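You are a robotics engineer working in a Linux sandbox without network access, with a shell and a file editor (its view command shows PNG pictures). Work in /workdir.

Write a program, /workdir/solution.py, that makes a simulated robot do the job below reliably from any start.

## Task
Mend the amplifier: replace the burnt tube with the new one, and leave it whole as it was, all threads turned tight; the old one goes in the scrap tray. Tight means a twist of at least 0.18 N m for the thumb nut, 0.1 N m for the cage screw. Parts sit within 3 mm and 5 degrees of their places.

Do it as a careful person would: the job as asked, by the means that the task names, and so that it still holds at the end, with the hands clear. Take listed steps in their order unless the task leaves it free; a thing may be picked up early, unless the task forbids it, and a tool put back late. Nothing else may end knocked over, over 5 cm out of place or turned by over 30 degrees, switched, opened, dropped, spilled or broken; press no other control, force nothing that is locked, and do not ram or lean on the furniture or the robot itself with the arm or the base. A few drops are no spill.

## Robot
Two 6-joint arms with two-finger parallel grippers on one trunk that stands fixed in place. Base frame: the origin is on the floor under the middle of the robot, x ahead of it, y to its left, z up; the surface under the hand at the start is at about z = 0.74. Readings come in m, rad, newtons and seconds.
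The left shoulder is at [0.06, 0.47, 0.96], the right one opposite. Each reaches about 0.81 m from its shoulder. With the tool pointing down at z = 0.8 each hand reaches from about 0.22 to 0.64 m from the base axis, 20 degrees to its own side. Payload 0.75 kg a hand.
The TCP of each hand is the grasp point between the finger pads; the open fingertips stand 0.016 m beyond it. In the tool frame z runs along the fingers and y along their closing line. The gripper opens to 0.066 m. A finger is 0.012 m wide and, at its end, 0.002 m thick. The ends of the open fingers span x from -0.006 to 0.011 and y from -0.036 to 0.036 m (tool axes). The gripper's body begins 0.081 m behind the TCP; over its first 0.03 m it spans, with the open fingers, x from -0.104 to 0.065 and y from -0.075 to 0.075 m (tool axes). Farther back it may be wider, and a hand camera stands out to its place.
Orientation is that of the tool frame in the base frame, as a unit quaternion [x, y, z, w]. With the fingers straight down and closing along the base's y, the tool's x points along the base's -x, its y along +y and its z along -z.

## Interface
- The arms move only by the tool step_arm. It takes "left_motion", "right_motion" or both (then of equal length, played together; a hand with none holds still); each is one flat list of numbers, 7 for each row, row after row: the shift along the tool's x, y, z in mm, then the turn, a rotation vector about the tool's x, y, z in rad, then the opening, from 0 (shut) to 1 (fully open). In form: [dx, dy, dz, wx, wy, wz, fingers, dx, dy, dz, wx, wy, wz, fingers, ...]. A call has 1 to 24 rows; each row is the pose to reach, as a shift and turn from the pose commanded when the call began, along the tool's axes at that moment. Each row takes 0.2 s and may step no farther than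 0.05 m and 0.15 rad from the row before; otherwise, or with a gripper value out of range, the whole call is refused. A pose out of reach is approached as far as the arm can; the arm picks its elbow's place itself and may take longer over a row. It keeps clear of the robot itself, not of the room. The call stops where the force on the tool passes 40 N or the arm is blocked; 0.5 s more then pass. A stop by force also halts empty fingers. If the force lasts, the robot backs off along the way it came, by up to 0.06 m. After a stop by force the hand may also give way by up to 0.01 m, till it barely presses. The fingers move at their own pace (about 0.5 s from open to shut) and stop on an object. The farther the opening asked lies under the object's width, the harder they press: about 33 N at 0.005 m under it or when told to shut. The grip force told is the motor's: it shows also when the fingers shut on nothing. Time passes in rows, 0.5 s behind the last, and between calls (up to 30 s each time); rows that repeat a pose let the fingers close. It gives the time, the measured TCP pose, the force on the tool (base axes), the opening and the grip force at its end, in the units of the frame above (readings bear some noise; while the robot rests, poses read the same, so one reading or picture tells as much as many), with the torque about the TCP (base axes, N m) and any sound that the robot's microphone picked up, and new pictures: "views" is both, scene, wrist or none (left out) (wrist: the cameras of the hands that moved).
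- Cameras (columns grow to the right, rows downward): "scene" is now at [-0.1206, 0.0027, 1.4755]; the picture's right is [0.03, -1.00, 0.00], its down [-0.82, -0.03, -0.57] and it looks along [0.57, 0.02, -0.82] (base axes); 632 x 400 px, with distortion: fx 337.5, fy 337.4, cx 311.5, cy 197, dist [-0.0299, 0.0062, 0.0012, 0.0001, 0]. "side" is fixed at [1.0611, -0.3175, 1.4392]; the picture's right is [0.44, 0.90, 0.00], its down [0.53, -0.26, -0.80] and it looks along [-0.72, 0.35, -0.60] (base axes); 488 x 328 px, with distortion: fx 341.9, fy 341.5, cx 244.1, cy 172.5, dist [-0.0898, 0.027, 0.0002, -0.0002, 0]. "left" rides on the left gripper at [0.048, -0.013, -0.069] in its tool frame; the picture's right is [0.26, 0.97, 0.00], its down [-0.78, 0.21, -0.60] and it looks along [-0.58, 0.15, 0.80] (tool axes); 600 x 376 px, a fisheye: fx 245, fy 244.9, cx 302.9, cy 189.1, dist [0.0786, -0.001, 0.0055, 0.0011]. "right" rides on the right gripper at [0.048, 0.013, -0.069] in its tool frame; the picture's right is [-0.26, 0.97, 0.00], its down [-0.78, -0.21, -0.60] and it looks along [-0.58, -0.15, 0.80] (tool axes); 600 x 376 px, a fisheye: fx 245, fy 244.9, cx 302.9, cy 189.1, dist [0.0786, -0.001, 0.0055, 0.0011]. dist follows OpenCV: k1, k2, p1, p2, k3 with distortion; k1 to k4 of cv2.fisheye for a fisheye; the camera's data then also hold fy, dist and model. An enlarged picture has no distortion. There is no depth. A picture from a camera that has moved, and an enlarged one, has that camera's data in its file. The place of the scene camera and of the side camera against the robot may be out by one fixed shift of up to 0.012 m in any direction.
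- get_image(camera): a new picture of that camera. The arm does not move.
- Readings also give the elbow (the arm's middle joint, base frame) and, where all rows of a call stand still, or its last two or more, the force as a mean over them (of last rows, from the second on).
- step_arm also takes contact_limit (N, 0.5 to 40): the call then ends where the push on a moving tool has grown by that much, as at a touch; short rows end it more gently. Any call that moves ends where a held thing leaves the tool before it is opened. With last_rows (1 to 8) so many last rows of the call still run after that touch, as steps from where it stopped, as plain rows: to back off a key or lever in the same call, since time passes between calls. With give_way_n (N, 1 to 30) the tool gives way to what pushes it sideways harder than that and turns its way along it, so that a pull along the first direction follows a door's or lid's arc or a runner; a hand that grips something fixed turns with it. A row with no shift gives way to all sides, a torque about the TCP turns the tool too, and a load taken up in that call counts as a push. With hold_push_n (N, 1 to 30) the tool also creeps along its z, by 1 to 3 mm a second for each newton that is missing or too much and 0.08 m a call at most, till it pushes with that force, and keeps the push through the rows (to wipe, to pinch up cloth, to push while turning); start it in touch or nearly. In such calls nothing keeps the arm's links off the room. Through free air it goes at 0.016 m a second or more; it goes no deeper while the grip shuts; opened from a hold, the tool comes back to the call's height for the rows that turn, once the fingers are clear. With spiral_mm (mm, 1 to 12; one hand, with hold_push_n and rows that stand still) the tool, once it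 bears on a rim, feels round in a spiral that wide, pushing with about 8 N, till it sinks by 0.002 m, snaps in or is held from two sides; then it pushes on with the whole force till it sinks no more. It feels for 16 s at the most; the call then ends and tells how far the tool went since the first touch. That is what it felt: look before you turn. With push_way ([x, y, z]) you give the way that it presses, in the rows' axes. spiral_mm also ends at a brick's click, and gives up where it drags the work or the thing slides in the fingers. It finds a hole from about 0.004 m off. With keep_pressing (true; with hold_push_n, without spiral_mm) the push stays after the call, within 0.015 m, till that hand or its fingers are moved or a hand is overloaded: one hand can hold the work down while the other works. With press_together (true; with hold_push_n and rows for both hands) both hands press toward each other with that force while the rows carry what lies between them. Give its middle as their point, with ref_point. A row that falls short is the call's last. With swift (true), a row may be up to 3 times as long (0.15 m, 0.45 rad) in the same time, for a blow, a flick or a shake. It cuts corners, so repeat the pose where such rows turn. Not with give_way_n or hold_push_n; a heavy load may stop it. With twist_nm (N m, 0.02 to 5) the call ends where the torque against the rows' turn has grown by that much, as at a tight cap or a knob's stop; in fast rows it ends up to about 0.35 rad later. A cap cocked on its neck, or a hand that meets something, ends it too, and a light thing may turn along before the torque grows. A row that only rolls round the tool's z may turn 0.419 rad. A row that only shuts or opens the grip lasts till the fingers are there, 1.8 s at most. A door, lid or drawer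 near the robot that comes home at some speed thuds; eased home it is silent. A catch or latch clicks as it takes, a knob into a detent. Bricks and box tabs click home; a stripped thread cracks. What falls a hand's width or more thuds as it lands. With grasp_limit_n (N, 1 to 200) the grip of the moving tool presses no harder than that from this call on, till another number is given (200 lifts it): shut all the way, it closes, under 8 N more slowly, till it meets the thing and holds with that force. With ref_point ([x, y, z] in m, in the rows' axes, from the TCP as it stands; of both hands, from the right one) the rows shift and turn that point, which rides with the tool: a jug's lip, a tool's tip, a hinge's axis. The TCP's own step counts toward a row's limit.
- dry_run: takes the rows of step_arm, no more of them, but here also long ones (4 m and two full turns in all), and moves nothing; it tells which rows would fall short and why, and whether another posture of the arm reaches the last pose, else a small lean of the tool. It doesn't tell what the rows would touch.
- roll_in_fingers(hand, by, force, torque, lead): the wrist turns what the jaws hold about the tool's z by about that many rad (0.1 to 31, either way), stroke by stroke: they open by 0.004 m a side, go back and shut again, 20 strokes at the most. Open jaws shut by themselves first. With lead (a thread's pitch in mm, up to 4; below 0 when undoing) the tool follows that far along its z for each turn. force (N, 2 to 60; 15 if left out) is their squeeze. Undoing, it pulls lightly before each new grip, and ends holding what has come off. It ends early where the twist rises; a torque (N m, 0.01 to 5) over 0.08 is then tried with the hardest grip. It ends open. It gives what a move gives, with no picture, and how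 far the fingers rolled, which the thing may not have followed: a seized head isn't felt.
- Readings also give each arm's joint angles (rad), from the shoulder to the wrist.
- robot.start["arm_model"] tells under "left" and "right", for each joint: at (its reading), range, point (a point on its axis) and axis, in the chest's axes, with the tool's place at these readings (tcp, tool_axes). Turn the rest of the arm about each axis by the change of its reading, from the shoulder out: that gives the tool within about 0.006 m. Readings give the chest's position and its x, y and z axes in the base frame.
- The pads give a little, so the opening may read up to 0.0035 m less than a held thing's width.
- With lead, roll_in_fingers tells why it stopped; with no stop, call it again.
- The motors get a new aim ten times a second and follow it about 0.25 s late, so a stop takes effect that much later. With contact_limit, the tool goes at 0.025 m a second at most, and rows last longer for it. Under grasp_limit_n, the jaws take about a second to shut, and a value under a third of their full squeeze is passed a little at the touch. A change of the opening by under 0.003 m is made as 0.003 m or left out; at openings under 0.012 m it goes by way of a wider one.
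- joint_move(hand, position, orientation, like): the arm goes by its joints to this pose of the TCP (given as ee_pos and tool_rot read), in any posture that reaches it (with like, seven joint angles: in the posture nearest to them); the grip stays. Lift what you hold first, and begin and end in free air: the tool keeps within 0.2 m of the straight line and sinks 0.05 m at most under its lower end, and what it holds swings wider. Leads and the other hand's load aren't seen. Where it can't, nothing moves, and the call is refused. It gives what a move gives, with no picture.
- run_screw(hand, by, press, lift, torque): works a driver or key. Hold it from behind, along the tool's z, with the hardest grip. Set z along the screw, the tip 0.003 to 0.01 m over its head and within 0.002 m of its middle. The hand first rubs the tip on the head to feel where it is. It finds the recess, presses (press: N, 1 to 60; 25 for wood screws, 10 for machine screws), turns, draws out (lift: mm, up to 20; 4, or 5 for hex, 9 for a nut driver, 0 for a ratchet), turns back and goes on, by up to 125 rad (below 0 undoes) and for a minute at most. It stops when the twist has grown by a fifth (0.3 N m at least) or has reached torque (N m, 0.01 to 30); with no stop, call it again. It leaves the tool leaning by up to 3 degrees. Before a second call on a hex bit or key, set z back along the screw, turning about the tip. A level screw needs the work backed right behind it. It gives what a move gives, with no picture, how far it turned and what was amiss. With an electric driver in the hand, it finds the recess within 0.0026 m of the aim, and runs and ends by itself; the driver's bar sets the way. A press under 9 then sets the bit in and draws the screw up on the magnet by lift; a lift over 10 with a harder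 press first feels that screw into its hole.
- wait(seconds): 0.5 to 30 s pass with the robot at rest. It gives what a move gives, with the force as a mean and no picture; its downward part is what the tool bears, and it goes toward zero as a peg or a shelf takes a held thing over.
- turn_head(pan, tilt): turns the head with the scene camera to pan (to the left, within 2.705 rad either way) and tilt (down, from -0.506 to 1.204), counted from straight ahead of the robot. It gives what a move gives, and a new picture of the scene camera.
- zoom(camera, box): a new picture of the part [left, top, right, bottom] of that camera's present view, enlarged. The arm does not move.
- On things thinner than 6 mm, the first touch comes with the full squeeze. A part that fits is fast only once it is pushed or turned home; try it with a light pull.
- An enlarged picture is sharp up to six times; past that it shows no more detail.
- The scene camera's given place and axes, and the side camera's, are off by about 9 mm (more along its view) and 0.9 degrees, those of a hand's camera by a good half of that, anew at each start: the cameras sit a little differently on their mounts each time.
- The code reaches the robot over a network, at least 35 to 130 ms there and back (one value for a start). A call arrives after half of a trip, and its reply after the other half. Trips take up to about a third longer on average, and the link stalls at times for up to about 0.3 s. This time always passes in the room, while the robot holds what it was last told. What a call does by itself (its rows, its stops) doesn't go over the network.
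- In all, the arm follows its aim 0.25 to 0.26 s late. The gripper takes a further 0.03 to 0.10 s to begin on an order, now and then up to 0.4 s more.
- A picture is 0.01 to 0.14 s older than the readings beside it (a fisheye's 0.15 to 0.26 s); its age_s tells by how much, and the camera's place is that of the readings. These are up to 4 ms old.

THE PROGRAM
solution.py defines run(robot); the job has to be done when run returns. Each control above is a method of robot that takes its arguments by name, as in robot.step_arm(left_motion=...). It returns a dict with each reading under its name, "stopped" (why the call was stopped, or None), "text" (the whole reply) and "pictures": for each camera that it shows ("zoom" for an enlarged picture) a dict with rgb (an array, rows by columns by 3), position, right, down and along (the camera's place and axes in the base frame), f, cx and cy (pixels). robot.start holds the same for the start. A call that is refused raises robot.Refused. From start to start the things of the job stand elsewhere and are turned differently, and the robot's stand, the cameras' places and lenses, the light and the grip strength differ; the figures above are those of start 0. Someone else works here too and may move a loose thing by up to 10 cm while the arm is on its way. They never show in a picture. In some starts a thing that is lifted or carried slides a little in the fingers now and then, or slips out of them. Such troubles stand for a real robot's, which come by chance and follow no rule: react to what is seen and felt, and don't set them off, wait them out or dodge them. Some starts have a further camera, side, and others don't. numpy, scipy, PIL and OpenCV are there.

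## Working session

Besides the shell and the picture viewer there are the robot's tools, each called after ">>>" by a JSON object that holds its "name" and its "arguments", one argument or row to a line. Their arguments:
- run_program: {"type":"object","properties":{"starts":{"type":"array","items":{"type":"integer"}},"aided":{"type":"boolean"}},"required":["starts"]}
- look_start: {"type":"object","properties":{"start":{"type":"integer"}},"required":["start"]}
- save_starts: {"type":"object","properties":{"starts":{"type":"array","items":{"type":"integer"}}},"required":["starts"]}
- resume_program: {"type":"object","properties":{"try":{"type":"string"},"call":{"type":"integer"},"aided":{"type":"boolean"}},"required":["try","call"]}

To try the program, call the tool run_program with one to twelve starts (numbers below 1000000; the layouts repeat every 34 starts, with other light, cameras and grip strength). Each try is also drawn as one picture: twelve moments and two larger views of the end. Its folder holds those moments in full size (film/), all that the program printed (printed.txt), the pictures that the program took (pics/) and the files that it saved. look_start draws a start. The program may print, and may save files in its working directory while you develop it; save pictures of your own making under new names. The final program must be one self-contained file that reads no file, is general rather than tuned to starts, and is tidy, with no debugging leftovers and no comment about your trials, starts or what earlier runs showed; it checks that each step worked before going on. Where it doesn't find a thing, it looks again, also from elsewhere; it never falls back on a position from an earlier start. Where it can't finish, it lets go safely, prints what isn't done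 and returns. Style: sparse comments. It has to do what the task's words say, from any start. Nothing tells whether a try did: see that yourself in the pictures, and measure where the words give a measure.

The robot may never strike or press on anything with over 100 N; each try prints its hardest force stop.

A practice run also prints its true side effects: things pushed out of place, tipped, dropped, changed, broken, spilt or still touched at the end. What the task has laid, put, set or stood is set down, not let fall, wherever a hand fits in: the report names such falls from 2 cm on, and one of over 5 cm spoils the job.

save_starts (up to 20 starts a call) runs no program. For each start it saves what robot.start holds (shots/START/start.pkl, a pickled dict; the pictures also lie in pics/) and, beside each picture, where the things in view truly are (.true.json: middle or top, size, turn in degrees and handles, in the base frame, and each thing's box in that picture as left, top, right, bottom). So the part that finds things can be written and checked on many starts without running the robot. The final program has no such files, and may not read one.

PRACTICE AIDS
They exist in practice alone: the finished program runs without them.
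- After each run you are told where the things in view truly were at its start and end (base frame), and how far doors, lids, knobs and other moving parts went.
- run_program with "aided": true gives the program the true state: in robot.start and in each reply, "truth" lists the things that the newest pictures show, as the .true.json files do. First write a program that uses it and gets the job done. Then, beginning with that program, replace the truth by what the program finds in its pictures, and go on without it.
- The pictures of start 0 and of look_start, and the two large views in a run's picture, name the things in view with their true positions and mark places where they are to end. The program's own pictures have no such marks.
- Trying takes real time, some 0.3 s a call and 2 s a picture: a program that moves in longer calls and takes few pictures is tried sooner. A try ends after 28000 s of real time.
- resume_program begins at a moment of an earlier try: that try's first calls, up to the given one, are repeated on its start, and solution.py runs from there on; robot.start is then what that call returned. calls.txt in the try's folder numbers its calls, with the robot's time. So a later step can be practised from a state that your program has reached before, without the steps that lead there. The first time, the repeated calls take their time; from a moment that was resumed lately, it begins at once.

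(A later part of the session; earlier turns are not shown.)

```bash
cd /workdir; sed -n 1,235p src/g_job.py
```

```text
# ---------------------------------------------------------------- the job

# Left-hand poses (x, y, yaw) for a look over the table; the right hand mirrors them.
SURVEY_POSES = [(0.44, 0.42, -2.2), (0.44, 0.24, -1.2), (0.30, 0.10, -2.4), (0.26, 0.12, -0.9), (0.27, 0.26, -0.3), (0.27, 0.42, 0.5)]
HIGH = 0.98
ROBOT = box(shift(0, 0, TABLE), (310, 1200, 280), (0, 0, 0))
SCREW, GLASS, BASE = 0.011, 0.026, 0.033
SPARE = {True: 0.016, False: 0.028}  # how much wider than a part the fingers open, for its usual grip and for others
END_VIEW = frame(rot(Y * 0.35) @ down(np.pi), (0.22, -0.02, 0.05))

# Where a tube changes hands, and the tool's poses on it: over its top, and across its base.
MEETING = frame(rot(-X * np.pi / 4), (0.28, 0, 1.0))
END_GRIP = frame(DOWN, Z * 0.046) @ shift(-0.003, 0, -TIP)
PADS = np.array([0.0023, 0, 0.005])
SIDE_GRIP = frame(np.c_[Z, X, Y], Z * 0.009) @ shift(*-PADS)
TUBE_POINTS = np.vstack([ring(radius, z, count=12)[:, :3] for radius, z in ((4, -14), (10, -10), (16.5, 0), (16.5, 18), (13, 61), (9, 70), (0, 74))])


class Job:
    def __init__(self, robot):
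        self.cell = Cell(robot)
        self.left, self.right = self.cell.arms
        self.views, self.amp, self.tables, self.threads, self.tight, self.grips, self.homes, self.parked = ({} for _ in range(8))
        self.leaflet = self.deck = self.burnt = self.white = self.plugged = self.part = self.holes = self.heads = self.front = None
        self.head_error = self.end_error = np.eye(4)

    # ------------------------------------------------------------ getting to know the place

    def calibrate(self):
        cell, views = self.cell, []
        for arm in cell.arms:
            cell.anchor(arm, arm.q + arm.sag(arm.q))
        for k in range(len(CALIBRATION_POSES)):
            paths = {}
            for arm, index in zip(cell.arms, (k, k - 7)):
                x, y, z, yaw, *lean = CALIBRATION_POSES[index]
                paths[arm] = arm.route(frame(down(arm.sign * yaw, (arm.sign * lean[0], lean[1], 0)), (x, arm.sign * y, z)))
            cell.play(paths, hold=3)
            for arm in cell.arms:
                if arm.adrift:
                    cell.anchor(arm, arm.q + arm.sag(arm.q))
                views.append(cell.look(arm))
        self.views = {arm: [view for view in views if view.owner is arm] for arm in cell.arms}
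        masks = {arm: own_parts(own) for arm, own in self.views.items()}
        if fit_errors(cell.arms, views, pair_up(views, [features(view, masks[view.owner]) for view in views])) < 1500:
            raise Trouble('the pictures have too little in common')

    def rest(self, arm):
        arm.travel(frame(down(-0.5 * arm.sign), (0.3, 0.38 * arm.sign, 1.06)), HIGH + 0.03)

    def survey(self, arm):
        """New pictures of a hand's side of the table."""
        self.rest(self.right if arm is self.left else self.left)
        if arm.held is None:
            arm.set_grip(OPEN)
        views = []
        for x, y, yaw in SURVEY_POSES:
            upright = down(arm.sign * yaw)
            arm.travel(arm.leaned(frame(rot(upright[:, 1] * 0.3) @ upright, (x, arm.sign * y, 1.05))), HIGH + 0.03, hold=2)
            views.append(self.cell.look(arm))
        if arm.held is None:
            self.views[arm] = views
        return views

    def find_amp(self):
        amp, merit = find_cage(self.views[self.left] + self.views[self.right], STRAP)
        if merit < 0.04:
            for arm in self.cell.arms:
                self.survey(arm)
            raise Trouble('the amplifier is not in sight')
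        for arm in self.cell.arms:
            views = facing(self.views[arm], amp[:3, 3], 6)
            self.amp[arm] = fit(cage_shape, amp, views, (6, 6, 5), (0, 0, 2), 0.7)[0] if len(views) > 1 else amp
            self.tables[arm] = Table(self.views[arm], self.amp[arm])
        self.leaflet = find_leaflet(self.views.values(), amp)
        self.note_seat()

    def look_round(self, arm, shape, guess, top, radius):
        """Find a round part from above, from sides that cancel the camera's own error."""
        point, views = apply(guess, Z * top * MM), []
        for roll in arm.three_rolls():
            hover = arm.over(point + Z * 0.022, roll)
            if views:
                arm.roll(roll, hold=1)
            elif norm((hover - arm.pose)[:2, 3]) < 0.02:
                arm.go(arm.rolled(hover, arm.q[5]))
                arm.roll(roll, hold=1)
            else:
                arm.travel(hover, HIGH, hold=2)
            views.append(self.cell.zoom(arm, point, radius + 6 * MM))
        pose, merit = sight(shape, guess, views, 6, top)
        return pose if merit > (0.36 if shape is screw_shape else 0.2) else None

    # ------------------------------------------------------------ screws

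    def thread_of(self, post):
        """Bring the better placed hand over a screw."""
        rise = self.threads[post].rise if post in self.threads else 0.0
        lean = lambda arm: norm(arm.leaned(frame(DOWN, (self.amp[arm] @ POSTS[post])[:3, 3] + TIPS))[:2, 2]) + 1e-3 * (arm.sign > 0) * (2 * post - 1)
        arm = min(self.cell.arms, key=lean)
        self.rest(self.right if arm is self.left else self.left)
        for attempt in range(5):
            arm.set_grip(0.04)
            head = self.look_round(arm, screw_shape, self.amp[arm] @ POSTS[post] @ shift(0, 0, rise), 4, 0.008)
            note('head', None if head is None else (head - self.tight.get(post, head))[:3, 3] * 1000)
            if head is not None and norm((head - self.tight.setdefault(post, head))[:2, 3]) < 1.6 * MM:
                break
            if rise < 0.005 or attempt == 4:
                raise Trouble('a cage screw does not stand in its hole')
            for roll in (-0.8, 0.8):
                self.threads[post].stand_up(roll + 0.6 * attempt - 0.9)
        thread = self.threads[post] = Thread(arm, head[:3, 3] - Z * rise, SCREW, 0.004, rise)
        thread.feel_seat()
        return thread

    def undo_screw(self, post, spare=0.4):
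        thread = self.thread_of(post)
        thread.undo(TURNS + spare - thread.rise / PITCH)
        self.check_rise(thread, screw_shape, self.tight[post], TURNS * PITCH)

    def do_screw(self, post):
        thread = self.thread_of(post)
        thread.do_up(0.1)
        self.check_rise(thread, screw_shape, self.tight[post], 0.0)

    def check_rise(self, thread, shape, tight, rise):
        """Let go of a threaded part and see that it stands so much higher than it did at first."""
        thread.arm.let_go(thread.width + 0.02, 0.03)
        now = self.look_round(thread.arm, shape, moved(tight, Z * rise), thread.height / MM, thread.width / 2 + 0.0025)
        note('rise', None if now is None else (now - tight)[:3, 3] * 1000)
        if now is None or abs((now - tight)[2, 3] - rise) > 0.003:
            thread.rise = TURNS * PITCH if now is None else float(np.clip((now - tight)[2, 3], 0, TURNS * PITCH))
            raise Trouble('a thread has not gone all the way')

    # ------------------------------------------------------------ carrying and parking

    def obstacles(self, arm, but=None):
        """Boxes round the amplifier, the leaflet, the robot's base and what is parked."""
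        parked = [b for part, pose in self.parked.items() if part is not but for b in part.boxes(pose)]
        return amp_boxes(self.amp[arm]) + self.leaflet + [ROBOT] + parked

    def parking(self, part, grips, boxes):
        """A place on bare table where the left hand can get at a part with each of some grips."""
        arm, amp = self.left, self.amp[self.left]
        shoulder, hand = arm.chain.points[1], hand_points(part.grip + 0.012)
        rim = oblong(*part.size[:2], 0, count=6)[:, :3]

        def cost(pose, room):
            free = clearance(apply(pose, rim), boxes)
            return (0.3 * abs(norm((pose[:3, 3] - shoulder)[:2]) - 0.4) - 2 * min(room, part.margin) - min(free, part.distance)
                    + 0.2 * (apply(inv(amp), pose[:3, 3])[:2] + [0.15, -0.02]).clip(0).sum() + 0.01 * abs(heading(pose[:2, 0] @ amp[:2, :2])))

        def suits(tool, spare):
            return (clearance(apply(tool, hand), boxes) > spare and all(arm.reaches(moved(tool, Z * up)) for up in (0, 0.14))
                    and arm.allowed(moved(tool, -X * 0.01)))

        yaws = heading(amp[:, 0]) + np.radians([0, 22, 45, 68, 90, 112] + [-22, -45, -68] * (part is not CAGE))
        spots = [(cost(*spot), moved(spot[0], Z * part.origin)) for spot in self.tables[arm].free_spots(*part.size[:2], yaws, 0.008)]
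        ways = [(price + extra, pose, spare) for price, pose in spots for spare, extra in ((0.015, 0), (0.009, 0.04))]
        for _, pose, spare in sorted(ways, key=lambda way: way[0]):
            if clearance(apply(pose, rim), boxes) > 1.3 * spare and all(suits(pose @ grip, spare) for grip in grips):
                return pose
        raise Trouble(f'there is no room for the {part.name}')

    def grasp(self, arm, pose, part, width, clear, spare=0.016, within=1.2 * MM):
        """Bring an empty hand down on a part by way of a clear height, and take hold."""
        arm.set_grip(width + spare)
        arm.travel(arm.above(pose, clear + 0.014), HIGH)
        arm.hover(pose, clear, within=1.5 * MM)
        if arm.lower(pose, step=6 * MM) > 4 * MM:
            arm.go(arm.above(pose, clear + 0.014))
            raise Trouble('something is in the way of the fingers')
        if norm(gap(arm.pose, pose)[:3] * [1, 1, 0.4]) > within:
            arm.hover(pose, within=within, upright=0.4)
        arm.set_grip(0)
        if not arm.holds(width):
            arm.let_go(width + spare, clear + 0.014)
            raise Trouble('the fingers did not get hold')
        arm.held = inv(arm.pose) @ part
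        arm.held[1, 3] = 0

    def elbow_room(self):
        """Tall boxes round the small parked parts, which the cage has to leave to the hand."""
        return [box(pose, (part.size[0] + 74, part.size[1] + 74, 280), (0, 0, 0)) for part, pose in self.parked.items() if part is not CAGE]

    def carry_height(self, start, end):
        """How far over its seat the cage travels between two poses: clear of the posts, and of the leaflet if that is near."""
        way = np.linspace(start[:3, 3], end[:3, 3], 8) * [1, 1, 0] + Z * STRAP
        return 0.145 + 0.09 * (clearance(way, self.leaflet) < 0.15)

    def park(self, part):
        arm, boxes = self.left, self.obstacles(self.left)
        if part is CAGE:
            boxes += self.elbow_room()
        elif part is NUT and BAR not in self.homes:
            boxes += BAR.boxes(self.parking(BAR, [self.bar_grip()], boxes))
        spot = self.parking(part, [inv(arm.held), self.grips[part]], boxes)
        pose, foot = spot @ inv(arm.held), apply(arm.held, -Z * part.origin)
        if part is CAGE:
            top = arm.raised(arm.pose, max(0, STRAP + self.carry_height(arm.pose, pose) - arm.height()))
            arm.go(top, arm.raised(moved(top, (pose - top)[:3, 3] * [0.6, 0.6, 0]), 0), step=0.02)
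        arm.travel(moved(pose, Z * 0.035), max(arm.height() - 0.004, HIGH - 0.03), step=0.02)
        arm.hover(moved(pose, Z * 0.018), point=foot, within=2 * MM)
        if arm.lower(pose, 0.004, foot) > 0.016:
            raise Trouble(f'the {part.name} does not reach the table')
        now = arm.pose @ arm.held
        self.parked[part] = flat_pose(*now[:2, 3], spot[2, 3], heading(now[:, 0]))
        arm.push(0, foot)
        arm.let_go(part.grip + 0.016)

    def on_table(self, part):
        """Whether a part lies on the table; one that has slipped out may be back at its place instead."""
        fallen = self.cell.fallen
        if fallen is not None:
            self.parked[part] = flat_pose(*fallen[:2, 3], TABLE + part.origin, heading(fallen[:, 0]))
            try:
                self.find_part(part)
                self.cell.fallen = None
            except Trouble:
                del self.parked[part]
        return part in self.parked

    def lift(self, part):
        {CAGE: self.lift_cage, NUT: self.lift_nut, BAR: self.lift_bar}[part]()

    def take_off(self, part):
        self.part = part
        if self.left.held is None:
            if self.on_table(part):
                return
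            self.lift(part)
        self.park(part)
```

```bash
cd /workdir; sed -n 235,556p src/g_job.py
```

```text
    def obtain(self, part):
        if self.part is CAGE and part is not CAGE:
            self.take_off(CAGE)
        self.part = part
        if self.left.held is None:
            (self.fetch if self.on_table(part) else self.lift)(part)

    def look_about(self, arm, point, height):
        """Wide pictures all round a spot."""
        arm.set_grip(OPEN)
        if clearance(np.r_[point[:2], STRAP][None], amp_boxes(self.amp[arm])) < 0.1:
            height = max(height, 0.945)
        views = []
        for roll in arm.three_rolls():
            if views:
                arm.roll(roll, hold=1)
            else:
                arm.travel(arm.over(np.r_[point[:2], height], roll), HIGH, hold=2)
            views.append(self.cell.look(arm))
        return views

    def table_in(self, arm, views, z):
        return Table(views, self.amp[arm], z, self.tables[arm].tint)

    def spot_part(self, part, views):
        """Where a parked part lies in some views, or None."""
        last = self.parked[part]
        if part is CAGE:
            guesses = [find_cage(views, TABLE + part.origin, (0.1, 0.72), (-0.1, 0.8))[0]]
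        else:
            table = self.table_in(self.left, views, TABLE + part.size[2] * MM)
            odd = (np.abs(table.bright) > 0.4) | (np.hypot(table.red, table.yellow) > 0.17)
            guesses = table.oblongs(odd & (self.tables[self.left].room > 0), ~odd & np.isfinite(table.red), *np.multiply(part.size[:2], 0.9))
        guesses = [last] + [moved(M, Z * (last - M)[2, 3]) for M in guesses if M is not None]
        fits = [fit(part.shape, M, views, (9, 9, 0), (0, 0, 6 * (part is not NUT)), 0.7)
                for M in guesses if clearance(M[None, :3, 3], amp_boxes(self.amp[self.left])) > 0.01]
        pose, merit = max(fits, key=lambda found: found[1] - 0.3 * norm((found[0] - last)[:3, 3]), default=(last, 0.0))
        turn = heading(last[:, 0]) - heading(pose[:, 0])
        return pose @ frame(rot(Z * (turn if part is NUT else turn - wrap(turn, np.pi)))) if merit > part.merit else None

    def find_part(self, part):
        arm = self.left
        for _ in range(3):
            last = self.parked[part]
            pose = self.spot_part(part, self.look_about(arm, last[:3, 3], 0.98 if part is CAGE else 0.93))
            if pose is None:
                pose = self.spot_part(part, self.survey(arm))
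            if pose is not None:
                self.parked[part] = pose
                if norm((pose - last)[:2, 3]) < 0.03:
                    return pose
        raise Trouble(f'the {part.name} is not in sight')

    def grip_on(self, part, lying, usual):
        """A pose of the left hand on a part on the table, or None: the grip that took it off, or else any that has room."""
        hand, boxes, ways = hand_points(part.grip + SPARE[usual]), self.obstacles(self.left, part), []
        turns = np.arange(-8, 8) * np.pi / 8 if part is NUT else (0,) if usual else (0, np.pi)
        alongs = (0, -0.03, 0.03) if part is BAR else (0,)
        changes = [(0, 0, 0)] if usual else list(product((0, -0.3, 0.3, -0.6, 0.6, -0.8, 0.8), (0, -1, 1), alongs))
        for turn, (lean, aside, along) in product(turns, changes):
            grip = self.grips[part] @ about(TIPS / 2, Y * lean) @ shift(0, 0.01 * aside, 0) @ about(TIPS, X * 0.1 * aside)
            pose = lying @ frame(rot(Z * turn), X * along) @ grip
            pose = moved(pose, Z * max(0, TABLE + 0.0015 - apply(pose, hand)[:, 2].min()))
            room = min(clearance(apply(moved(pose, Z * up), hand), boxes) for up in (0, 0.05))
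            if room > 0.004 and pose[2, 2] < -0.6:
                ways.append((0.002 * abs(turn) + 0.004 * (abs(lean) + abs(aside)) + 0.1 * abs(along) - min(room, 0.02), pose))
        return self.first_possible(self.left, ways)

    def move_cage(self):
        """Set the parked cage down farther from the small parts."""
        self.parking(CAGE, [self.grips[CAGE]], self.obstacles(self.left, CAGE) + self.elbow_room())
        wanted, self.part = self.part, CAGE
        self.fetch(CAGE)
        self.park(CAGE)
        self.part = wanted

    def fetch(self, part):
        """Take a parked part up again; if that needs another grip than the usual one, it is first moved."""
        for _ in range(4):
            found = self.find_part(part)
            for usual in (True, False):
                pose = self.grip_on(part, found, usual)
                if pose is not None:
                    lying = spun(found, pose[:3, 1]) if part is NUT else found
                    self.grasp(self.left, pose, lying, part.grip, 0.026 if part is CAGE else 0.018, SPARE[usual])
                    del self.parked[part]
                    if usual:
                        return
                    self.park(part)
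                    break
            else:
                if part is not CAGE and clearance(found[None, :3, 3], CAGE.boxes(self.parked[CAGE])) < 0.085:
                    self.move_cage()
        raise Trouble(f'the {part.name} cannot be taken up')

    def in_hand(self, part, guess, *ranges):
        """How the left camera sees the part that its hand holds; a wider range has to fit clearly better."""
        arm = self.left
        view = self.cell.zoom(arm, (arm.pose @ guess)[:3, 3], 0.032 if part is NUT else 0.06)
        fits = [fit(part.shape, arm.pose @ guess, [view], *limits, 0.3) for limits in ranges]
        pose, merit = fits[int(np.argmax([merit - 0.04 * k for k, (_, merit) in enumerate(fits)]))]
        return inv(arm.pose) @ pose, merit

    def pull_off_stud(self, part, pose):
        """Lift a gripped part straight off the stud, noting how it sat; tells whether it came."""
        arm = self.left
        arm.held, start = inv(arm.pose) @ pose, arm.pose
        if self.cell.fallen is None:
            self.grips[part] = shift(*-inv(arm.held)[:2, 3], 0) @ inv(arm.held)
            self.homes[part] = pose, arm.held, *self.in_hand(part, arm.held, ((2, 2, 1), (0, 0, 2 * (part is BAR))))
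        arm.go(moved(start, Z * 0.016), step=0.004, hold=1)
        if (arm.pose - start)[2, 3] < 0.006 or not arm.holds(part.grip):
            return False
        arm.go(arm.raised(start, 0.045), step=0.008)
        return True

    def put_over_stud(self, part, entry):
        """Fetch a part and bring it down over the stud, which it meets at a height."""
        arm, (home, held, first, clear) = self.left, self.homes[part]
        self.obtain(part)
        arm.held[1, 3] = held[1, 3]
        arm.travel(arm.raised(home @ inv(arm.held), 0.045), HIGH - 0.02, step=0.02, hold=1)
        for _ in range(4):
            seen, merit = self.in_hand(part, arm.held @ inv(held) @ first, ((4, 1, 1), (0, 0, 0)), ((6, 1, 10), (0, 10, 0)))
            if merit > 0.6 * clear:
                arm.held = held @ inv(first) @ seen
            height = self.insert(arm, home @ inv(arm.held), arm.held[:3, 3], entry)
            if height < 0.003 and norm((arm.pose @ arm.held - home)[:2, 3]) < 0.007:
                return
            arm.go(arm.raised(arm.pose, 0.03), step=0.008, hold=1)
        raise Trouble(f'the {part.name} does not go over the stud')

    def insert(self, arm, pose, point, entry, depth=0.0):
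        """Lower a held part past an entry, feeling round if it rests there; tells how high it has stayed."""
        arm.hover(moved(pose, Z * (entry + 0.006)), point=point, within=1.0 * MM, upright=0.25)
        first = max(entry - 0.008, depth)
        if arm.lower(moved(pose, Z * first), 0.002, point) + first < entry - 0.004:
            return arm.lower(moved(pose, Z * depth), 0.004, point) + depth
        arm.feel_in()
        return arm.height(point) - apply(pose, point)[2]

    # ------------------------------------------------------------ the cage

    def front_view(self, cage):
        corners = apply(self.head_error @ cage, [(x, y, z) for x in (-0.126, 0.126) for y, z in ((-0.051, -0.124), (-0.051, 0), (0.03, 0))])
        return self.cell.zoom(None, corners, 0.04 if self.holes is None else 0.025).without(self.head_error)

    def end_view(self, cage):
        arm = self.right
        pose = arm.leaned(self.amp[arm] @ END_VIEW, 0.5)
        if norm((pose - arm.pose)[:3, 3]) > 0.04:
            arm.set_grip(OPEN)
            arm.travel(pose, HIGH + 0.03, hold=2)
        corners = apply(cage, [(x, y, z) for y in (-0.051, 0.051) for x, z in ((0.126, -0.124), (0.126, 0), (-0.126, 0))])
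        return self.cell.zoom(arm, corners, 0.02).without(self.end_error)

    def note_seat(self):
        """Learn where the head's and the right hand's camera see the seated cage and its screws."""
        amp = self.amp[self.left]
        self.rest(self.left)
        view = self.end_view(amp)
        cage = fit(cage_frame_shape, self.amp[self.right], [view], (7, 7, 7), (2, 1, 2), 0.6)[0]
        self.end_error = fit(cage_face_shape, cage, [view], (2, 2, 2), (1, 1, 1), 0.3)[0] @ inv(amp)
        self.rest(self.right)
        for _ in range(2):
            view = self.front_view(amp)
            cage = seated_cage(amp, view)
            if cage is None:
                self.cell.turn_head(0.05, -0.04)
                raise Trouble('the head camera does not make out the cage')
            note('seat', screw_heads(cage, view)[1], gap(amp, cage) * 1000)
            self.head_error, self.holes = self.head_error @ cage @ inv(amp), apply(amp @ inv(cage), screw_heads(cage, view)[0])

    def see_cage(self, closely=True):
        """Correct the held cage's place in the fingers from its front and, for depth, from its end."""
        arm = self.left
        cage = arm.pose @ arm.held
        views = ([self.end_view(cage)] if closely else []) + [self.front_view(cage)]
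        cage, merit = held_cage(cage, views[-1])
        if closely:
            cage = fit(cage_frame_shape, cage, views, (2, 7, 7), (2.5, 1, 1.5), 0.6)[0]
            cage = fit(cage_face_shape, cage, views, (2, 2, 2), (1, 1, 1), 0.3)[0]
        if merit > 0.95:
            arm.held = inv(arm.pose) @ cage
        self.front, self.heads = views[-1], screw_heads(arm.pose @ arm.held, views[-1])[0]
        note('heads', round(merit, 2), ((self.heads - self.holes) @ self.amp[arm][:3, :3] * 1000).round(1).tolist(), np.degrees(gap(cage, self.amp[arm])[3:]).round(1))
        return arm.pose @ arm.held

    def lift_cage(self):
        arm, amp = self.left, self.amp[self.left]
        self.rest(self.right)
        grips = [shift(0, 0, 0.022) @ frame(rot(-Y * lean) @ DOWN) for lean in np.arange(0, 0.85, 0.02)]
        self.grips[CAGE] = next((g for g in grips if arm.bend(moved(amp @ g, Z * 0.145)) > 0.75), grips[-1])
        self.grasp(arm, amp @ self.grips[CAGE], amp, CAGE.grip, 0.026, 0.024, 2 * MM)
        seated, arm.load = arm.pose, Z * 3.0
        arm.go(moved(seated, Z * 0.018), step=0.004, hold=1)
        rises = apply(self.see_cage(False), [post[:3, 3] for post in POSTS])[:, 2] - amp[2, 3]
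        note('rises', rises * 1000)
        if rises.min() < 0.009:
            arm.go(seated, step=0.004)
            arm.let_go(CAGE.grip + 0.02)
            for post in np.flatnonzero(rises < 0.009):
                self.undo_screw(post, 1.0)
            raise Trouble('the cage was held down')
        arm.go(*[moved(seated, Z * up - 0.004 * amp[:3, 1]) for up in (0.04, 0.145)], step=0.012)

    def screws_enter(self, goal):
        """Lower the cage till its screws' tips are in the posts; if one misses and tips over, lift it off again."""
        arm, hanging = self.left, [(self.front, head) for head in self.heads]
        for up in (0.009, 0.0075, 0.006, 0.0045, 0.002):
            arm.lower(moved(goal, Z * up), point=arm.held[:3, 3])
            self.see_cage()
            note('tipped', [tipped(before, (self.front, head)) for before, head in zip(hanging, self.heads)])
            if any(tipped(before, (self.front, head)) for before, head in zip(hanging, self.heads)):
                break
            if (self.heads - self.holes)[:, 2].max() < 0.0075:
                return True
        arm.go(moved(arm.pose, Z * 0.012), step=0.004)
        self.see_cage()
        # A screw that has caught in its thread holds the cage down.
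        return (self.heads - self.holes)[:, 2].min() < 0.008

    def line_up_cage(self):
        """Lower the cage in steps till its screws have entered their posts; tells the hand's pose at the seat."""
        arm, amp = self.left, self.amp[self.left]
        self.see_cage()
        goal = amp @ inv(arm.held)
        for attempt in range(12):
            arm.hover(moved(goal, Z * 0.022), point=arm.held[:3, 3], within=1.0 * MM, upright=0.25)
            for up, within in ((0.017, 2.0), (0.0125, 1.0)):
                arm.lower(moved(goal, Z * up), point=arm.held[:3, 3])
                tilt = gap(self.see_cage(), amp)[3:5]
                off = self.holes - self.heads
                if off[:, 2].max() > -0.0065:
                    return goal
                if max(norm(off[:, :2]).max(), 0.11 * norm(tilt)) > (within + 0.1 * attempt) * MM:
                    yaw = (off[1] - off[0]) @ amp[:3, 1] / (2 * SCREW_SPAN)
                    goal = nudged(goal @ arm.held, 0.7 * np.r_[off.mean(0) + Z * up, tilt, yaw]) @ inv(arm.held)
                    break
            else:
                if self.screws_enter(goal):
                    break
        return goal

    def cage_on(self):
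        arm, amp = self.left, self.amp[self.left]
        self.rest(self.right)
        self.obtain(CAGE)
        over = lambda up: amp @ shift(0, -0.0045, up) @ inv(arm.held)
        arm.load, top = Z * 3.0, arm.raised(over(0.145), self.carry_height(arm.pose, amp) - 0.145)
        arm.go(arm.raised(arm.pose, (top - arm.pose)[2, 3]), step=0.02)
        arm.go(arm.raised(moved(top, (arm.pose - top)[:3, 3] * [0.4, 0.4, 0]), 0), top, over(0.145), step=0.02, hold=2)
        self.see_cage(False)
        arm.bias = np.zeros(3)
        arm.go(over(0.145), over(0.035), step=0.012, hold=2)
        goal = self.line_up_cage()
        for attempt in range(6):
            if attempt % 3 == 2:
                arm.feel_in()
            else:
                arm.lower(goal, 0.004, arm.held[:3, 3])
            if (self.see_cage() - amp)[2, 3] < 0.003:
                arm.let_go(CAGE.grip + 0.02)
                return self.rest(self.right)
            if attempt % 3 != 1:
                arm.go(amp @ shift(0, 0, 0.008) @ inv(arm.held), step=0.003, hold=1)
                goal = amp @ inv(arm.held)
        raise Trouble('the cage does not go down on its pins')

    # ------------------------------------------------------------ the nut and the bar

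    def lift_nut(self):
        arm, amp = self.left, self.amp[self.left]
        arm.set_grip(0.045)
        rise = self.threads[NUT].rise if NUT in self.threads else 0.0
        nut = self.look_round(arm, nut_shape, amp @ STUD @ shift(0, 0, rise), 16, 0.016)
        if nut is None:
            raise Trouble('the thumb nut is not in sight')
        self.deck = moved(amp, (self.tight.setdefault(NUT, nut) - amp @ STUD)[:3, 3] * [1, 1, 0])
        thread = self.threads[NUT] = Thread(arm, (self.deck @ STUD)[:3, 3], NUT.grip, 0.016, rise)
        arm.set_grip(thread.opening)
        arm.hover(thread.pose(arm.q[5], 0.02 + rise), within=1.5 * MM)
        thread.undo(TURNS + 0.3 - rise / PITCH)
        for _ in range(4):
            thread.take(0.0, 0.003)
            if self.pull_off_stud(NUT, flat_pose(*thread.seat + Z * thread.rise, heading(-arm.pose[:, 0]))):
                return
            thread.undo(1)
        raise Trouble('the thumb nut does not come off')

    def nut_on(self):
        self.put_over_stud(NUT, 0.008)
        self.left.set_grip(self.threads[NUT].opening)

    def do_nut(self):
        arm, thread = self.left, self.threads[NUT]
        arm.set_grip(thread.opening)
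        if arm.height() > thread.seat[2] + 0.02:
            arm.travel(thread.pose(0, 0.03), HIGH)
        thread.do_up(0.2)
        self.check_rise(thread, nut_shape, self.tight[NUT], 0.0)

    def bar_grip(self):
        grips = [shift(0, 0, -0.010) @ frame(rot(-Y * lean) @ DOWN) @ shift(-2 * MM, 0, -TIP) for lean in np.arange(0, 0.6, 0.02)]
        return next((g for g in grips if self.left.bend(moved(self.deck @ STUD @ g, Z * 0.045)) > 0.5), grips[-1])

    def lift_bar(self):
        arm, bar = self.left, self.deck @ STUD
        self.grasp(arm, bar @ self.bar_grip(), bar, BAR.grip, 0.014, 0.012)
        if not self.pull_off_stud(BAR, bar):
            arm.let_go(BAR.grip + 0.012)
            raise Trouble('the retainer bar does not come off')

    def bar_on(self):
        self.put_over_stud(BAR, 0.017)
        self.left.let_go(BAR.grip + 0.012)

    # ------------------------------------------------------------ the tubes

    def tube_tops(self):
        """How light it is at the top of each socket's tube."""
```

```bash
cd /workdir; cat src/b_arm.py
```

```text
# ---------------------------------------------------------------- arms

JOINTS = [0, 1, 3, 4, 5, 6]
BAND = np.array([2.2, 15.5, 6.5, 2.0, 3.0, 2.5]) * MM       # half the dead band of each joint, rad
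STIFFNESS = np.array([52.0, 125.0, 220.0, 20.0, 55.0, 10.0])  # N m per rad


class Chain:
    """Kinematics of one arm."""

    def __init__(self, start, side):
        model = start['arm_model'][side]
        chest = frame(np.array(start['chest axes']).T, start['chest position'])
        self.zero = np.array(model['at'])[JOINTS]
        self.points = apply(chest, np.array(model['point'])[JOINTS])
        self.axes = unit(np.array(model['axis'])[JOINTS] @ chest[:3, :3].T)
        self.tool = chest @ frame(square_up(np.array(model['tool_axes']).T), model['tcp'])
        self.low, self.high = np.array(model['range'])[JOINTS].T
        upper, fore = self.points[2] - self.points[1], self.points[4] - self.points[2]
        self.straight = self.zero[2] - swing(upper, fore) @ self.axes[2]
        self.spin = np.sign(self.axes[5] @ self.tool[:3, 2])

    def links(self, q):
        M, points, axes = np.eye(4), [], []
        for point, axis, turn in zip(self.points, self.axes, q - self.zero):
            points.append(apply(M, point))
            axes.append(M[:3, :3] @ axis)
            M = M @ about(point, axis * turn)
        return M @ self.tool, np.array(points), np.array(axes)

    def forward(self, q):
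        return self.links(q)[0]

    def jacobian(self, q):
        M, points, axes = self.links(q)
        return M, np.vstack([np.cross(axes, M[:3, 3] - points).T, axes.T])

    def solve(self, pose, q):
        q = np.array(q, float)
        for _ in range(40):
            M, J = self.jacobian(q)
            error = gap(M, pose)
            if np.abs(error).max() < 1e-6:
                return q
            step = np.linalg.solve(J.T @ J + 1e-6 * np.eye(6), J.T @ error)
            q += step / max(1, np.abs(step).max() / 0.3)
            q[2] = max(q[2], self.straight + 0.02)
        return None

    def guess(self, pose):
        """Joints for a pose, elbow up and wrist bent down; None if out of reach."""
        _, points, _ = self.links(self.zero)
        wrist = apply(pose, apply(inv(self.tool), points[4]))
        q = np.array([self.zero[0], 0.3, 1.2, 0.0, 1.4, 0.0])
        q[0] += wrap(heading(wrist - points[1]) - heading(points[4] - points[1])) * self.axes[0, 2]
        M = self.forward(q)
        tilt = rot(swing(M[:3, 2], pose[:3, 2])) @ M[:3, :3]
        q[5] = rotvec(pose[:3, :3] @ tilt.T) @ pose[:3, 2] * self.spin
        q = self.solve(pose, q)
        if q is not None:
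            q[5] = wrap(q[5])
        return q

    def margin(self, q):
        if q is None:
            return -1.0
        return min((q - self.low).min(), (self.high - q).min(), q[2] - self.straight - 0.12, q[4] - 0.2)


class Arm:
    """One arm. Joint values are those that are read; poses are true ones."""

    def __init__(self, cell, side):
        self.cell, self.side = cell, side
        self.sign = 1 if side == 'left' else -1
        self.chain = Chain(cell.robot.start, side)
        self.errors = np.zeros(12)
        self.grip, self.held = 1.0, None
        self.load, self.bias, self.miss, self.lead = np.zeros(3), np.zeros(3), np.zeros(3), np.zeros(6)
        self.read(cell.robot.start)
        self.aim, self.adrift = self.q.copy(), True
        self.lens = View(cell.robot.start['pictures'][side])
        self.eye = inv(self.chain.tool) @ self.lens.told

    def read(self, reply):
        get = lambda name: np.array(reply[f'{self.side}_{name}'], float)
        q = get('joint angles')[JOINTS]
        M, J = self.chain.jacobian(q)
        told = frame(Rotation.from_quat(get('tool_rot')).as_matrix(), get('ee_pos'))
        weight = np.array([1 / 0.0001] * 3 + [1 / 0.0007] * 3)
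        A = np.vstack([J * weight[:, None], np.eye(6) / 0.0008])
        self.q = q + np.linalg.lstsq(A, np.r_[gap(M, told) * weight, np.zeros(6)], rcond=None)[0]
        self.width, self.squeeze = float(get('gripper_width')), float(get('grip_force'))

    def pose_at(self, q):
        return self.chain.forward(q + self.errors[:6])

    @property
    def pose(self):
        return self.pose_at(self.q)

    @property
    def mount(self):
        return self.eye @ frame(rot(self.errors[9:]), self.errors[6:9])

    def camera_pose(self, view):
        correction = self.pose_at(view.joints) @ inv(self.chain.forward(view.joints))
        return correction @ view.told @ frame(rot(self.errors[9:]), self.errors[6:9])

    def joints_for(self, pose, near=None):
        q = self.chain.guess(pose) if near is None else self.chain.solve(pose, near + self.errors[:6])
        return None if q is None else q - self.errors[:6]

    def reaches(self, pose, margin=0.1):
        return self.chain.margin(self.joints_for(pose)) > margin

    def bend(self, pose):
        """How far the elbow is from straight at a pose."""
        q = self.joints_for(pose)
        return 0.0 if q is None else q[2] - self.chain.straight

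    def allowed(self, pose):
        """Whether the robot lets the hand down to a pose, or would meet itself there."""
        high, low = (self.joints_for(M) for M in (self.raised(pose, 0.15), moved(pose, (-0.004, 0, -0.008))))
        if high is None or low is None:
            return False
        path = [*np.linspace(self.aim, high, 9)[1:], *np.linspace(high, low, 4)[1:]]
        rows = np.reshape(self.rows(path, 0.8), (-1, 7))
        for before, row in zip(rows, rows[1:]):
            row[3:6] = min(row[3:6], row[3:6] - 2 * np.pi * unit(row[3:6]), key=lambda turn: norm(turn - before[3:6]))
        return 'would meet' not in self.cell.call('dry_run', **{f'{self.side}_motion': rows.ravel().tolist()})['text']

    def leaned(self, pose, bend=0.36):
        """The pose, leaning about its fingertips as little as brings it into reach."""
        tips = apply(pose, TIPS)
        away = np.cross(-Z, unit((tips - self.chain.points[1]) * [1, 1, 0]))
        works = lambda lean: self.bend(about(tips, away * lean) @ pose) > bend
        low, high = 0.0, 0.0 if works(0) else 1.0
        while high - low > 0.003:
            low, high = (low, (low + high) / 2) if works((low + high) / 2) else ((low + high) / 2, high)
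        return about(tips, away * high) @ pose

    def raised(self, pose, height):
        return self.leaned(moved(pose, Z * height), 0.22)

    def over(self, tips, roll):
        """An upright hand with its fingertips at a point and its last joint at roll."""
        return self.rolled(self.leaned(frame(DOWN, tips + TIPS), 0.55), roll)

    def rolled(self, pose, roll):
        """The pose turned about its z so that the last joint stands at roll."""
        q = self.joints_for(pose)
        if q is None:
            raise Trouble(f'the {self.side} hand cannot reach {pose[:3, 3].round(3)}')
        return self.pose_at(np.r_[q[:5], roll])

    def rolling(self, aim, to, step=0.41):
        return [np.r_[aim[:5], t] for t in np.linspace(aim[5], to, int(abs(to - aim[5]) / step) + 2)[1:]]

    def three_rolls(self):
        """Rolls that show a thing from all sides, the nearest first."""
        return np.array([2.1, 0, -2.1]) * (1 if self.q[5] > 0 else -1)

    def roll(self, to, step=0.41, **options):
        self.cell.play({self: self.rolling(self.aim, to, step)}, **options)

    def rows(self, aims, grips):
        back, out = inv(self.chain.forward(self.aim)), []
        for q, grip in zip(aims, np.broadcast_to(grips, len(aims))):
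            M = back @ self.chain.forward(q)
            out += [*(M[:3, 3] / MM), *rotvec(M[:3, :3]), grip]
        return [float(v) for v in out]

    def sag(self, q, load=None, point=(0, 0, 0)):
        """How far the aim lies off the joints at rest while the tool exerts a force."""
        M, points, axes = self.chain.links(q + self.errors[:6])
        hand = (points[4] + M[:3, 3]) / 2
        lever = lambda j, at: np.cross(at - points[j], -Z) @ axes[j]
        sag = -np.array([0, 0.033 * (lever(1, points[2]) + lever(1, hand)), 0.02 * lever(2, hand),
                         0.06 * lever(3, hand), 0.03 * lever(4, hand), 0])
        load = self.load if load is None else self.load + load
        return sag + np.cross(axes, apply(M, point) - points) @ load / STIFFNESS

    def led(self, path):
        """Aims that lead the joints along a path through their friction."""
        aims, last, lead = [], self.q, np.clip(self.aim - self.q - self.sag(self.q), -BAND, BAND)
        for q in path:
            lead = np.clip(lead + 4 * (q - last), -BAND, BAND)
            aims.append(q + self.sag(q) + lead)
            last = q
        return aims

    def need(self, pose):
        q = self.joints_for(pose)
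        if self.chain.margin(q) < 0:
            raise Trouble(f'the {self.side} hand cannot reach {pose[:3, 3].round(3)}')
        return q

    def above(self, pose, height, point=TIPS):
        """The pose with a point of the tool raised, leaning a little so that shoulder and elbow both rise."""
        q, goal = self.need(pose), apply(pose, point) + Z * height
        tangent = unit(np.cross(Z, goal - self.chain.points[1]))
        axes = np.array([Z, np.cross(tangent, Z)])
        q[2] = max(q[2] - 1.5 * height, min(q[2], self.chain.straight + 0.2))
        for _ in range(4):
            M, J = self.chain.jacobian(q + self.errors[:6])
            J[:3] += np.cross(J[3:].T, M[:3, :3] @ point).T
            error = np.r_[goal - apply(M, point), axes @ gap(M, pose)[3:]]
            q[[0, 1, 3, 4, 5]] += np.linalg.solve(np.vstack([J[:3], axes @ J[3:]])[:, [0, 1, 3, 4, 5]], error)
        return self.pose_at(q)

    def aim_for(self, pose):
        q = self.need(moved(pose, self.bias))
        return q + self.sag(q) + self.lead

    def place(self, pose, point=TIPS, height=0.014):
        """Come down to a pose from a little way up, each joint from a fixed side, and learn from the miss."""
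        if self.adrift:
            self.go(self.above(self.pose, height, point))
            self.cell.anchor(self, self.q + self.sag(self.q))
        run = self.need(self.above(pose, height, point)) - self.need(pose)
        J = self.chain.jacobian(self.q)[1]
        run[[0, 3]] += np.where(np.abs(run[[0, 3]]) < 0.004, [0.005, -0.005 * np.sign(J[:3, 0] @ J[:3, 3])], 0)
        self.lead = np.clip(-4 * run, -BAND, BAND)
        goal = self.aim_for(pose)
        start = goal + run - 2 * self.lead
        path = self.between(self.aim, np.r_[start[:5], self.aim[5]])
        path += [path[-1]] + self.rolling(path[-1], start[5])
        self.drive(path + self.between(start, goal, 0.02), hold=1)
        miss = apply(pose, point) - apply(self.pose, point)
        if not self.adrift:
            gain = np.interp(np.abs(miss), [0.5 * MM, 2 * MM], [0.4, 0.9]) * np.where(miss * self.miss < -4 * MM ** 2, 0.55, 1)
            self.bias, self.miss = np.clip(self.bias + gain * miss, -0.015, 0.015), miss
        return miss

    def hover(self, pose, height=0.0, point=TIPS, within=0.9 * MM, upright=0.6):
        """Place the hand till the miss is small; upright is the weight of a miss in height."""
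        last = 0.0
        for _ in range(7):
            miss = self.place(self.above(pose, height, point), point)
            rests = max(miss[2], last) < -MM and abs(miss[2] - last) < 0.3 * MM
            if rests or norm(miss * [1, 1, upright]) < within:
                return
            last = miss[2]

    def lower(self, pose, beyond=0.0, point=TIPS, step=3 * MM):
        """Go on down from a hover, aiming beyond a pose; tells how far above the pose the hand has stayed."""
        self.drive(self.between(self.aim, self.aim_for(self.above(pose, -beyond, point)), step), hold=1)
        return self.height(point) - apply(pose, point)[2]

    def feel_in(self, force=8):
        """Press down and feel round in a spiral till the held thing sinks."""
        self.cell.play({self: [self.aim] * 2}, hold_push_n=force, spiral_mm=4, push_way=(-self.pose[2, :3]).tolist())
        self.aim, self.adrift = self.q.copy(), True

    def height(self, point=TIPS):
        return apply(self.pose, point)[2]

    def bear(self, force, point=TIPS):
        """The aim at which the hand stays where it is and pushes down with a force (up, below zero)."""
        way = -np.sign(self.chain.jacobian(self.q)[1][2]) * [0, 1, 1, 0, 0, 0]
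        return self.q + self.sag(self.q, -Z * force, point) + way * BAND * np.clip(force / 2, -1, 1)

    def push(self, force, point=TIPS, hold=0):
        self.cell.play({self: self.between(self.aim, self.bear(force, point), 0.008, 0.04)}, hold=hold)

    def route(self, *poses, step=0.03, turn=0.12):
        path, last = [], self.q
        for pose in poses:
            q = self.need(pose)
            path += self.between(last, q, step, turn)
            last = q
        path = self.led(path)
        return self.between(self.aim, path[0], 0.035, 0.13) + path[1:]

    def drive(self, path, hold=0):
        """Play aims that have to be followed to their end."""
        for _ in range(5):
            row = self.cell.play({self: path}, hold)
            if not self.cell.cut:
                return
            # Near full stretch the joints' friction alone can read as a blow.
            if self.q[2] - self.chain.straight > 0.75:
                break
            rest = path[min(row, len(path)) - 1:]
            path = self.between(self.aim, rest[0]) + rest[1:]
        raise Trouble(self.cell.cut)

    def go(self, *poses, step=0.03, hold=0):
        self.drive(self.route(*poses, step=step), hold)

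    def travel(self, pose, over, step=0.03, hold=0):
        """Up, across with the fingertips no lower than over, and down."""
        stops = [self.raised(M, over - apply(M, TIPS)[2]) for M in (self.pose, pose) if apply(M, TIPS)[2] < over - 0.003]
        if self.adrift:
            if self.height() < over - 0.003:
                self.go(stops.pop(0), step=step)
            self.cell.anchor(self, self.q + self.sag(self.q))
        if norm((pose - self.pose)[:3, 3]) > 0.1:
            self.bias = np.zeros(3)
        self.go(*stops, pose, step=step, hold=hold)

    def set_grip(self, width):
        self.grip = float(np.clip(width / OPEN, 0, 1))
        if width:
            self.load, self.held = np.zeros(3), None
        self.cell.play({self: [self.aim]})

    def let_go(self, opening, height=0.04):
        self.set_grip(opening)
        self.go(self.above(self.pose, height), step=0.012)

    def holds(self, width):
        """Whether the fingers are shut on something of about that width."""
        return self.squeeze > 5 and width - 4 * MM < self.width < width + 2 * MM

    def between(self, a, b, step=0.03, turn=0.12):
        """Joint values along the straight line from joints a to joints b."""
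        A, B = self.chain.forward(a), self.chain.forward(b)
        count = max(norm(B[:3, 3] - A[:3, 3]) / step, np.abs(b - a).max() / turn, 1)
        while True:
            path = []
            for t in np.linspace(0, 1, int(np.ceil(count)) + 1)[1:]:
                q = a + (b - a) * t
                line = frame(self.chain.forward(q)[:3, :3], A[:3, 3] + (B[:3, 3] - A[:3, 3]) * t)
                exact = self.chain.solve(line, q)
                path.append(exact if self.chain.margin(exact) > 0 else q)
            poses = [A] + [self.chain.forward(q) for q in path]
            steps = np.array([gap(P, Q) for P, Q in zip(poses, poses[1:])])
            if norm(steps[:, :3]).max() < 0.04 and norm(steps[:, 3:]).max() < 0.135:
                return path
            count *= 1.25


class Cell:
    """The robot: both arms and the head camera."""

    def __init__(self, robot):
        self.robot, self.cut, self.snapped, self.fallen = robot, '', False, None
        self.arms = self.left, self.right = Arm(self, 'left'), Arm(self, 'right')
        self.head = View(robot.start['pictures']['scene'])

    def call(self, name, **arguments):
        reply = getattr(self.robot, name)(**arguments)
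        if 'left_ee_pos' in reply:
            self.snapped |= any(line.startswith('heard') and 'snap' in line for line in reply['text'].splitlines())
            for arm in self.arms:
                arm.read(reply)
        return reply

    def play(self, paths, hold=0, **options):
        """Send joint aims to one or both arms; tells the number of the last row that was begun."""
        length = max(len(p) for p in paths.values()) + hold
        paths = {arm: list(p) + [p[-1]] * (length - len(p)) for arm, p in paths.items()}
        for i in range(0, length, 24):
            rows = {f'{arm.side}_motion': arm.rows(p[i:i + 24], arm.grip) for arm, p in paths.items()}
            reply = self.call('step_arm', **rows, **options)
            self.cut = (reply['stopped'] or 'out of reach' * ('out of reach' in reply['text'])).split(';')[0]
            for arm, p in paths.items():
                arm.aim = arm.q.copy() if self.cut else p[i:i + 24][-1].copy()
                arm.adrift |= bool(self.cut)
            for arm in self.arms:
                if arm.held is not None and (arm.width < 0.004 or f'({arm.side} hand): the held thing left' in self.cut):
                    raise Lost(arm)
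            if self.cut:
                return i + int(row[1] if (row := re.search(r'row (\d+)', self.cut)) else 1)
        return length

    def anchor(self, arm, q):
        """Give the arm an absolute aim, so that the aim is known again."""
        M = arm.chain.forward(q)
        self.call('joint_move', hand=arm.side, position=M[:3, 3].tolist(),
                  orientation=Rotation.from_matrix(M[:3, :3]).as_quat().tolist(), like=np.insert(q, 2, 0).tolist())
        arm.aim, arm.adrift = q.copy(), False

    def turn_head(self, left, downward):
        along = self.head.pose[:3, 2]
        self.head = View(self.call('turn_head', pan=float(heading(along) + left), tilt=float(downward - np.arcsin(along[2])))['pictures']['scene'])

    def look(self, arm):
        view = View(self.call('get_image', camera=arm.side)['pictures'][arm.side], arm)
        view.tube = arm.held
        return view

    def zoom(self, arm, points, radius=0.0):
        """An enlarged picture, by a hand or else by the head, that holds balls of a radius round the points."""
        lens, eye, camera = (arm.lens, arm.pose @ arm.mount, arm.side) if arm else (self.head, self.head.pose, 'scene')
        points = np.atleast_2d(points)[:, None] + radius * np.vstack([eye[:3, :2].T, -eye[:3, :2].T])
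        uv = lens.lens(apply(inv(eye), points.reshape(-1, 3)))
        low, high = np.clip(uv.min(0), 0, lens.size - 30), np.clip(uv.max(0), 30, lens.size)
        high = np.maximum(high, low + 30)
        reply = self.call('zoom', camera=camera, box=[int(v) for v in (*low, *high)])
        return View(reply['pictures']['zoom'], arm)
```

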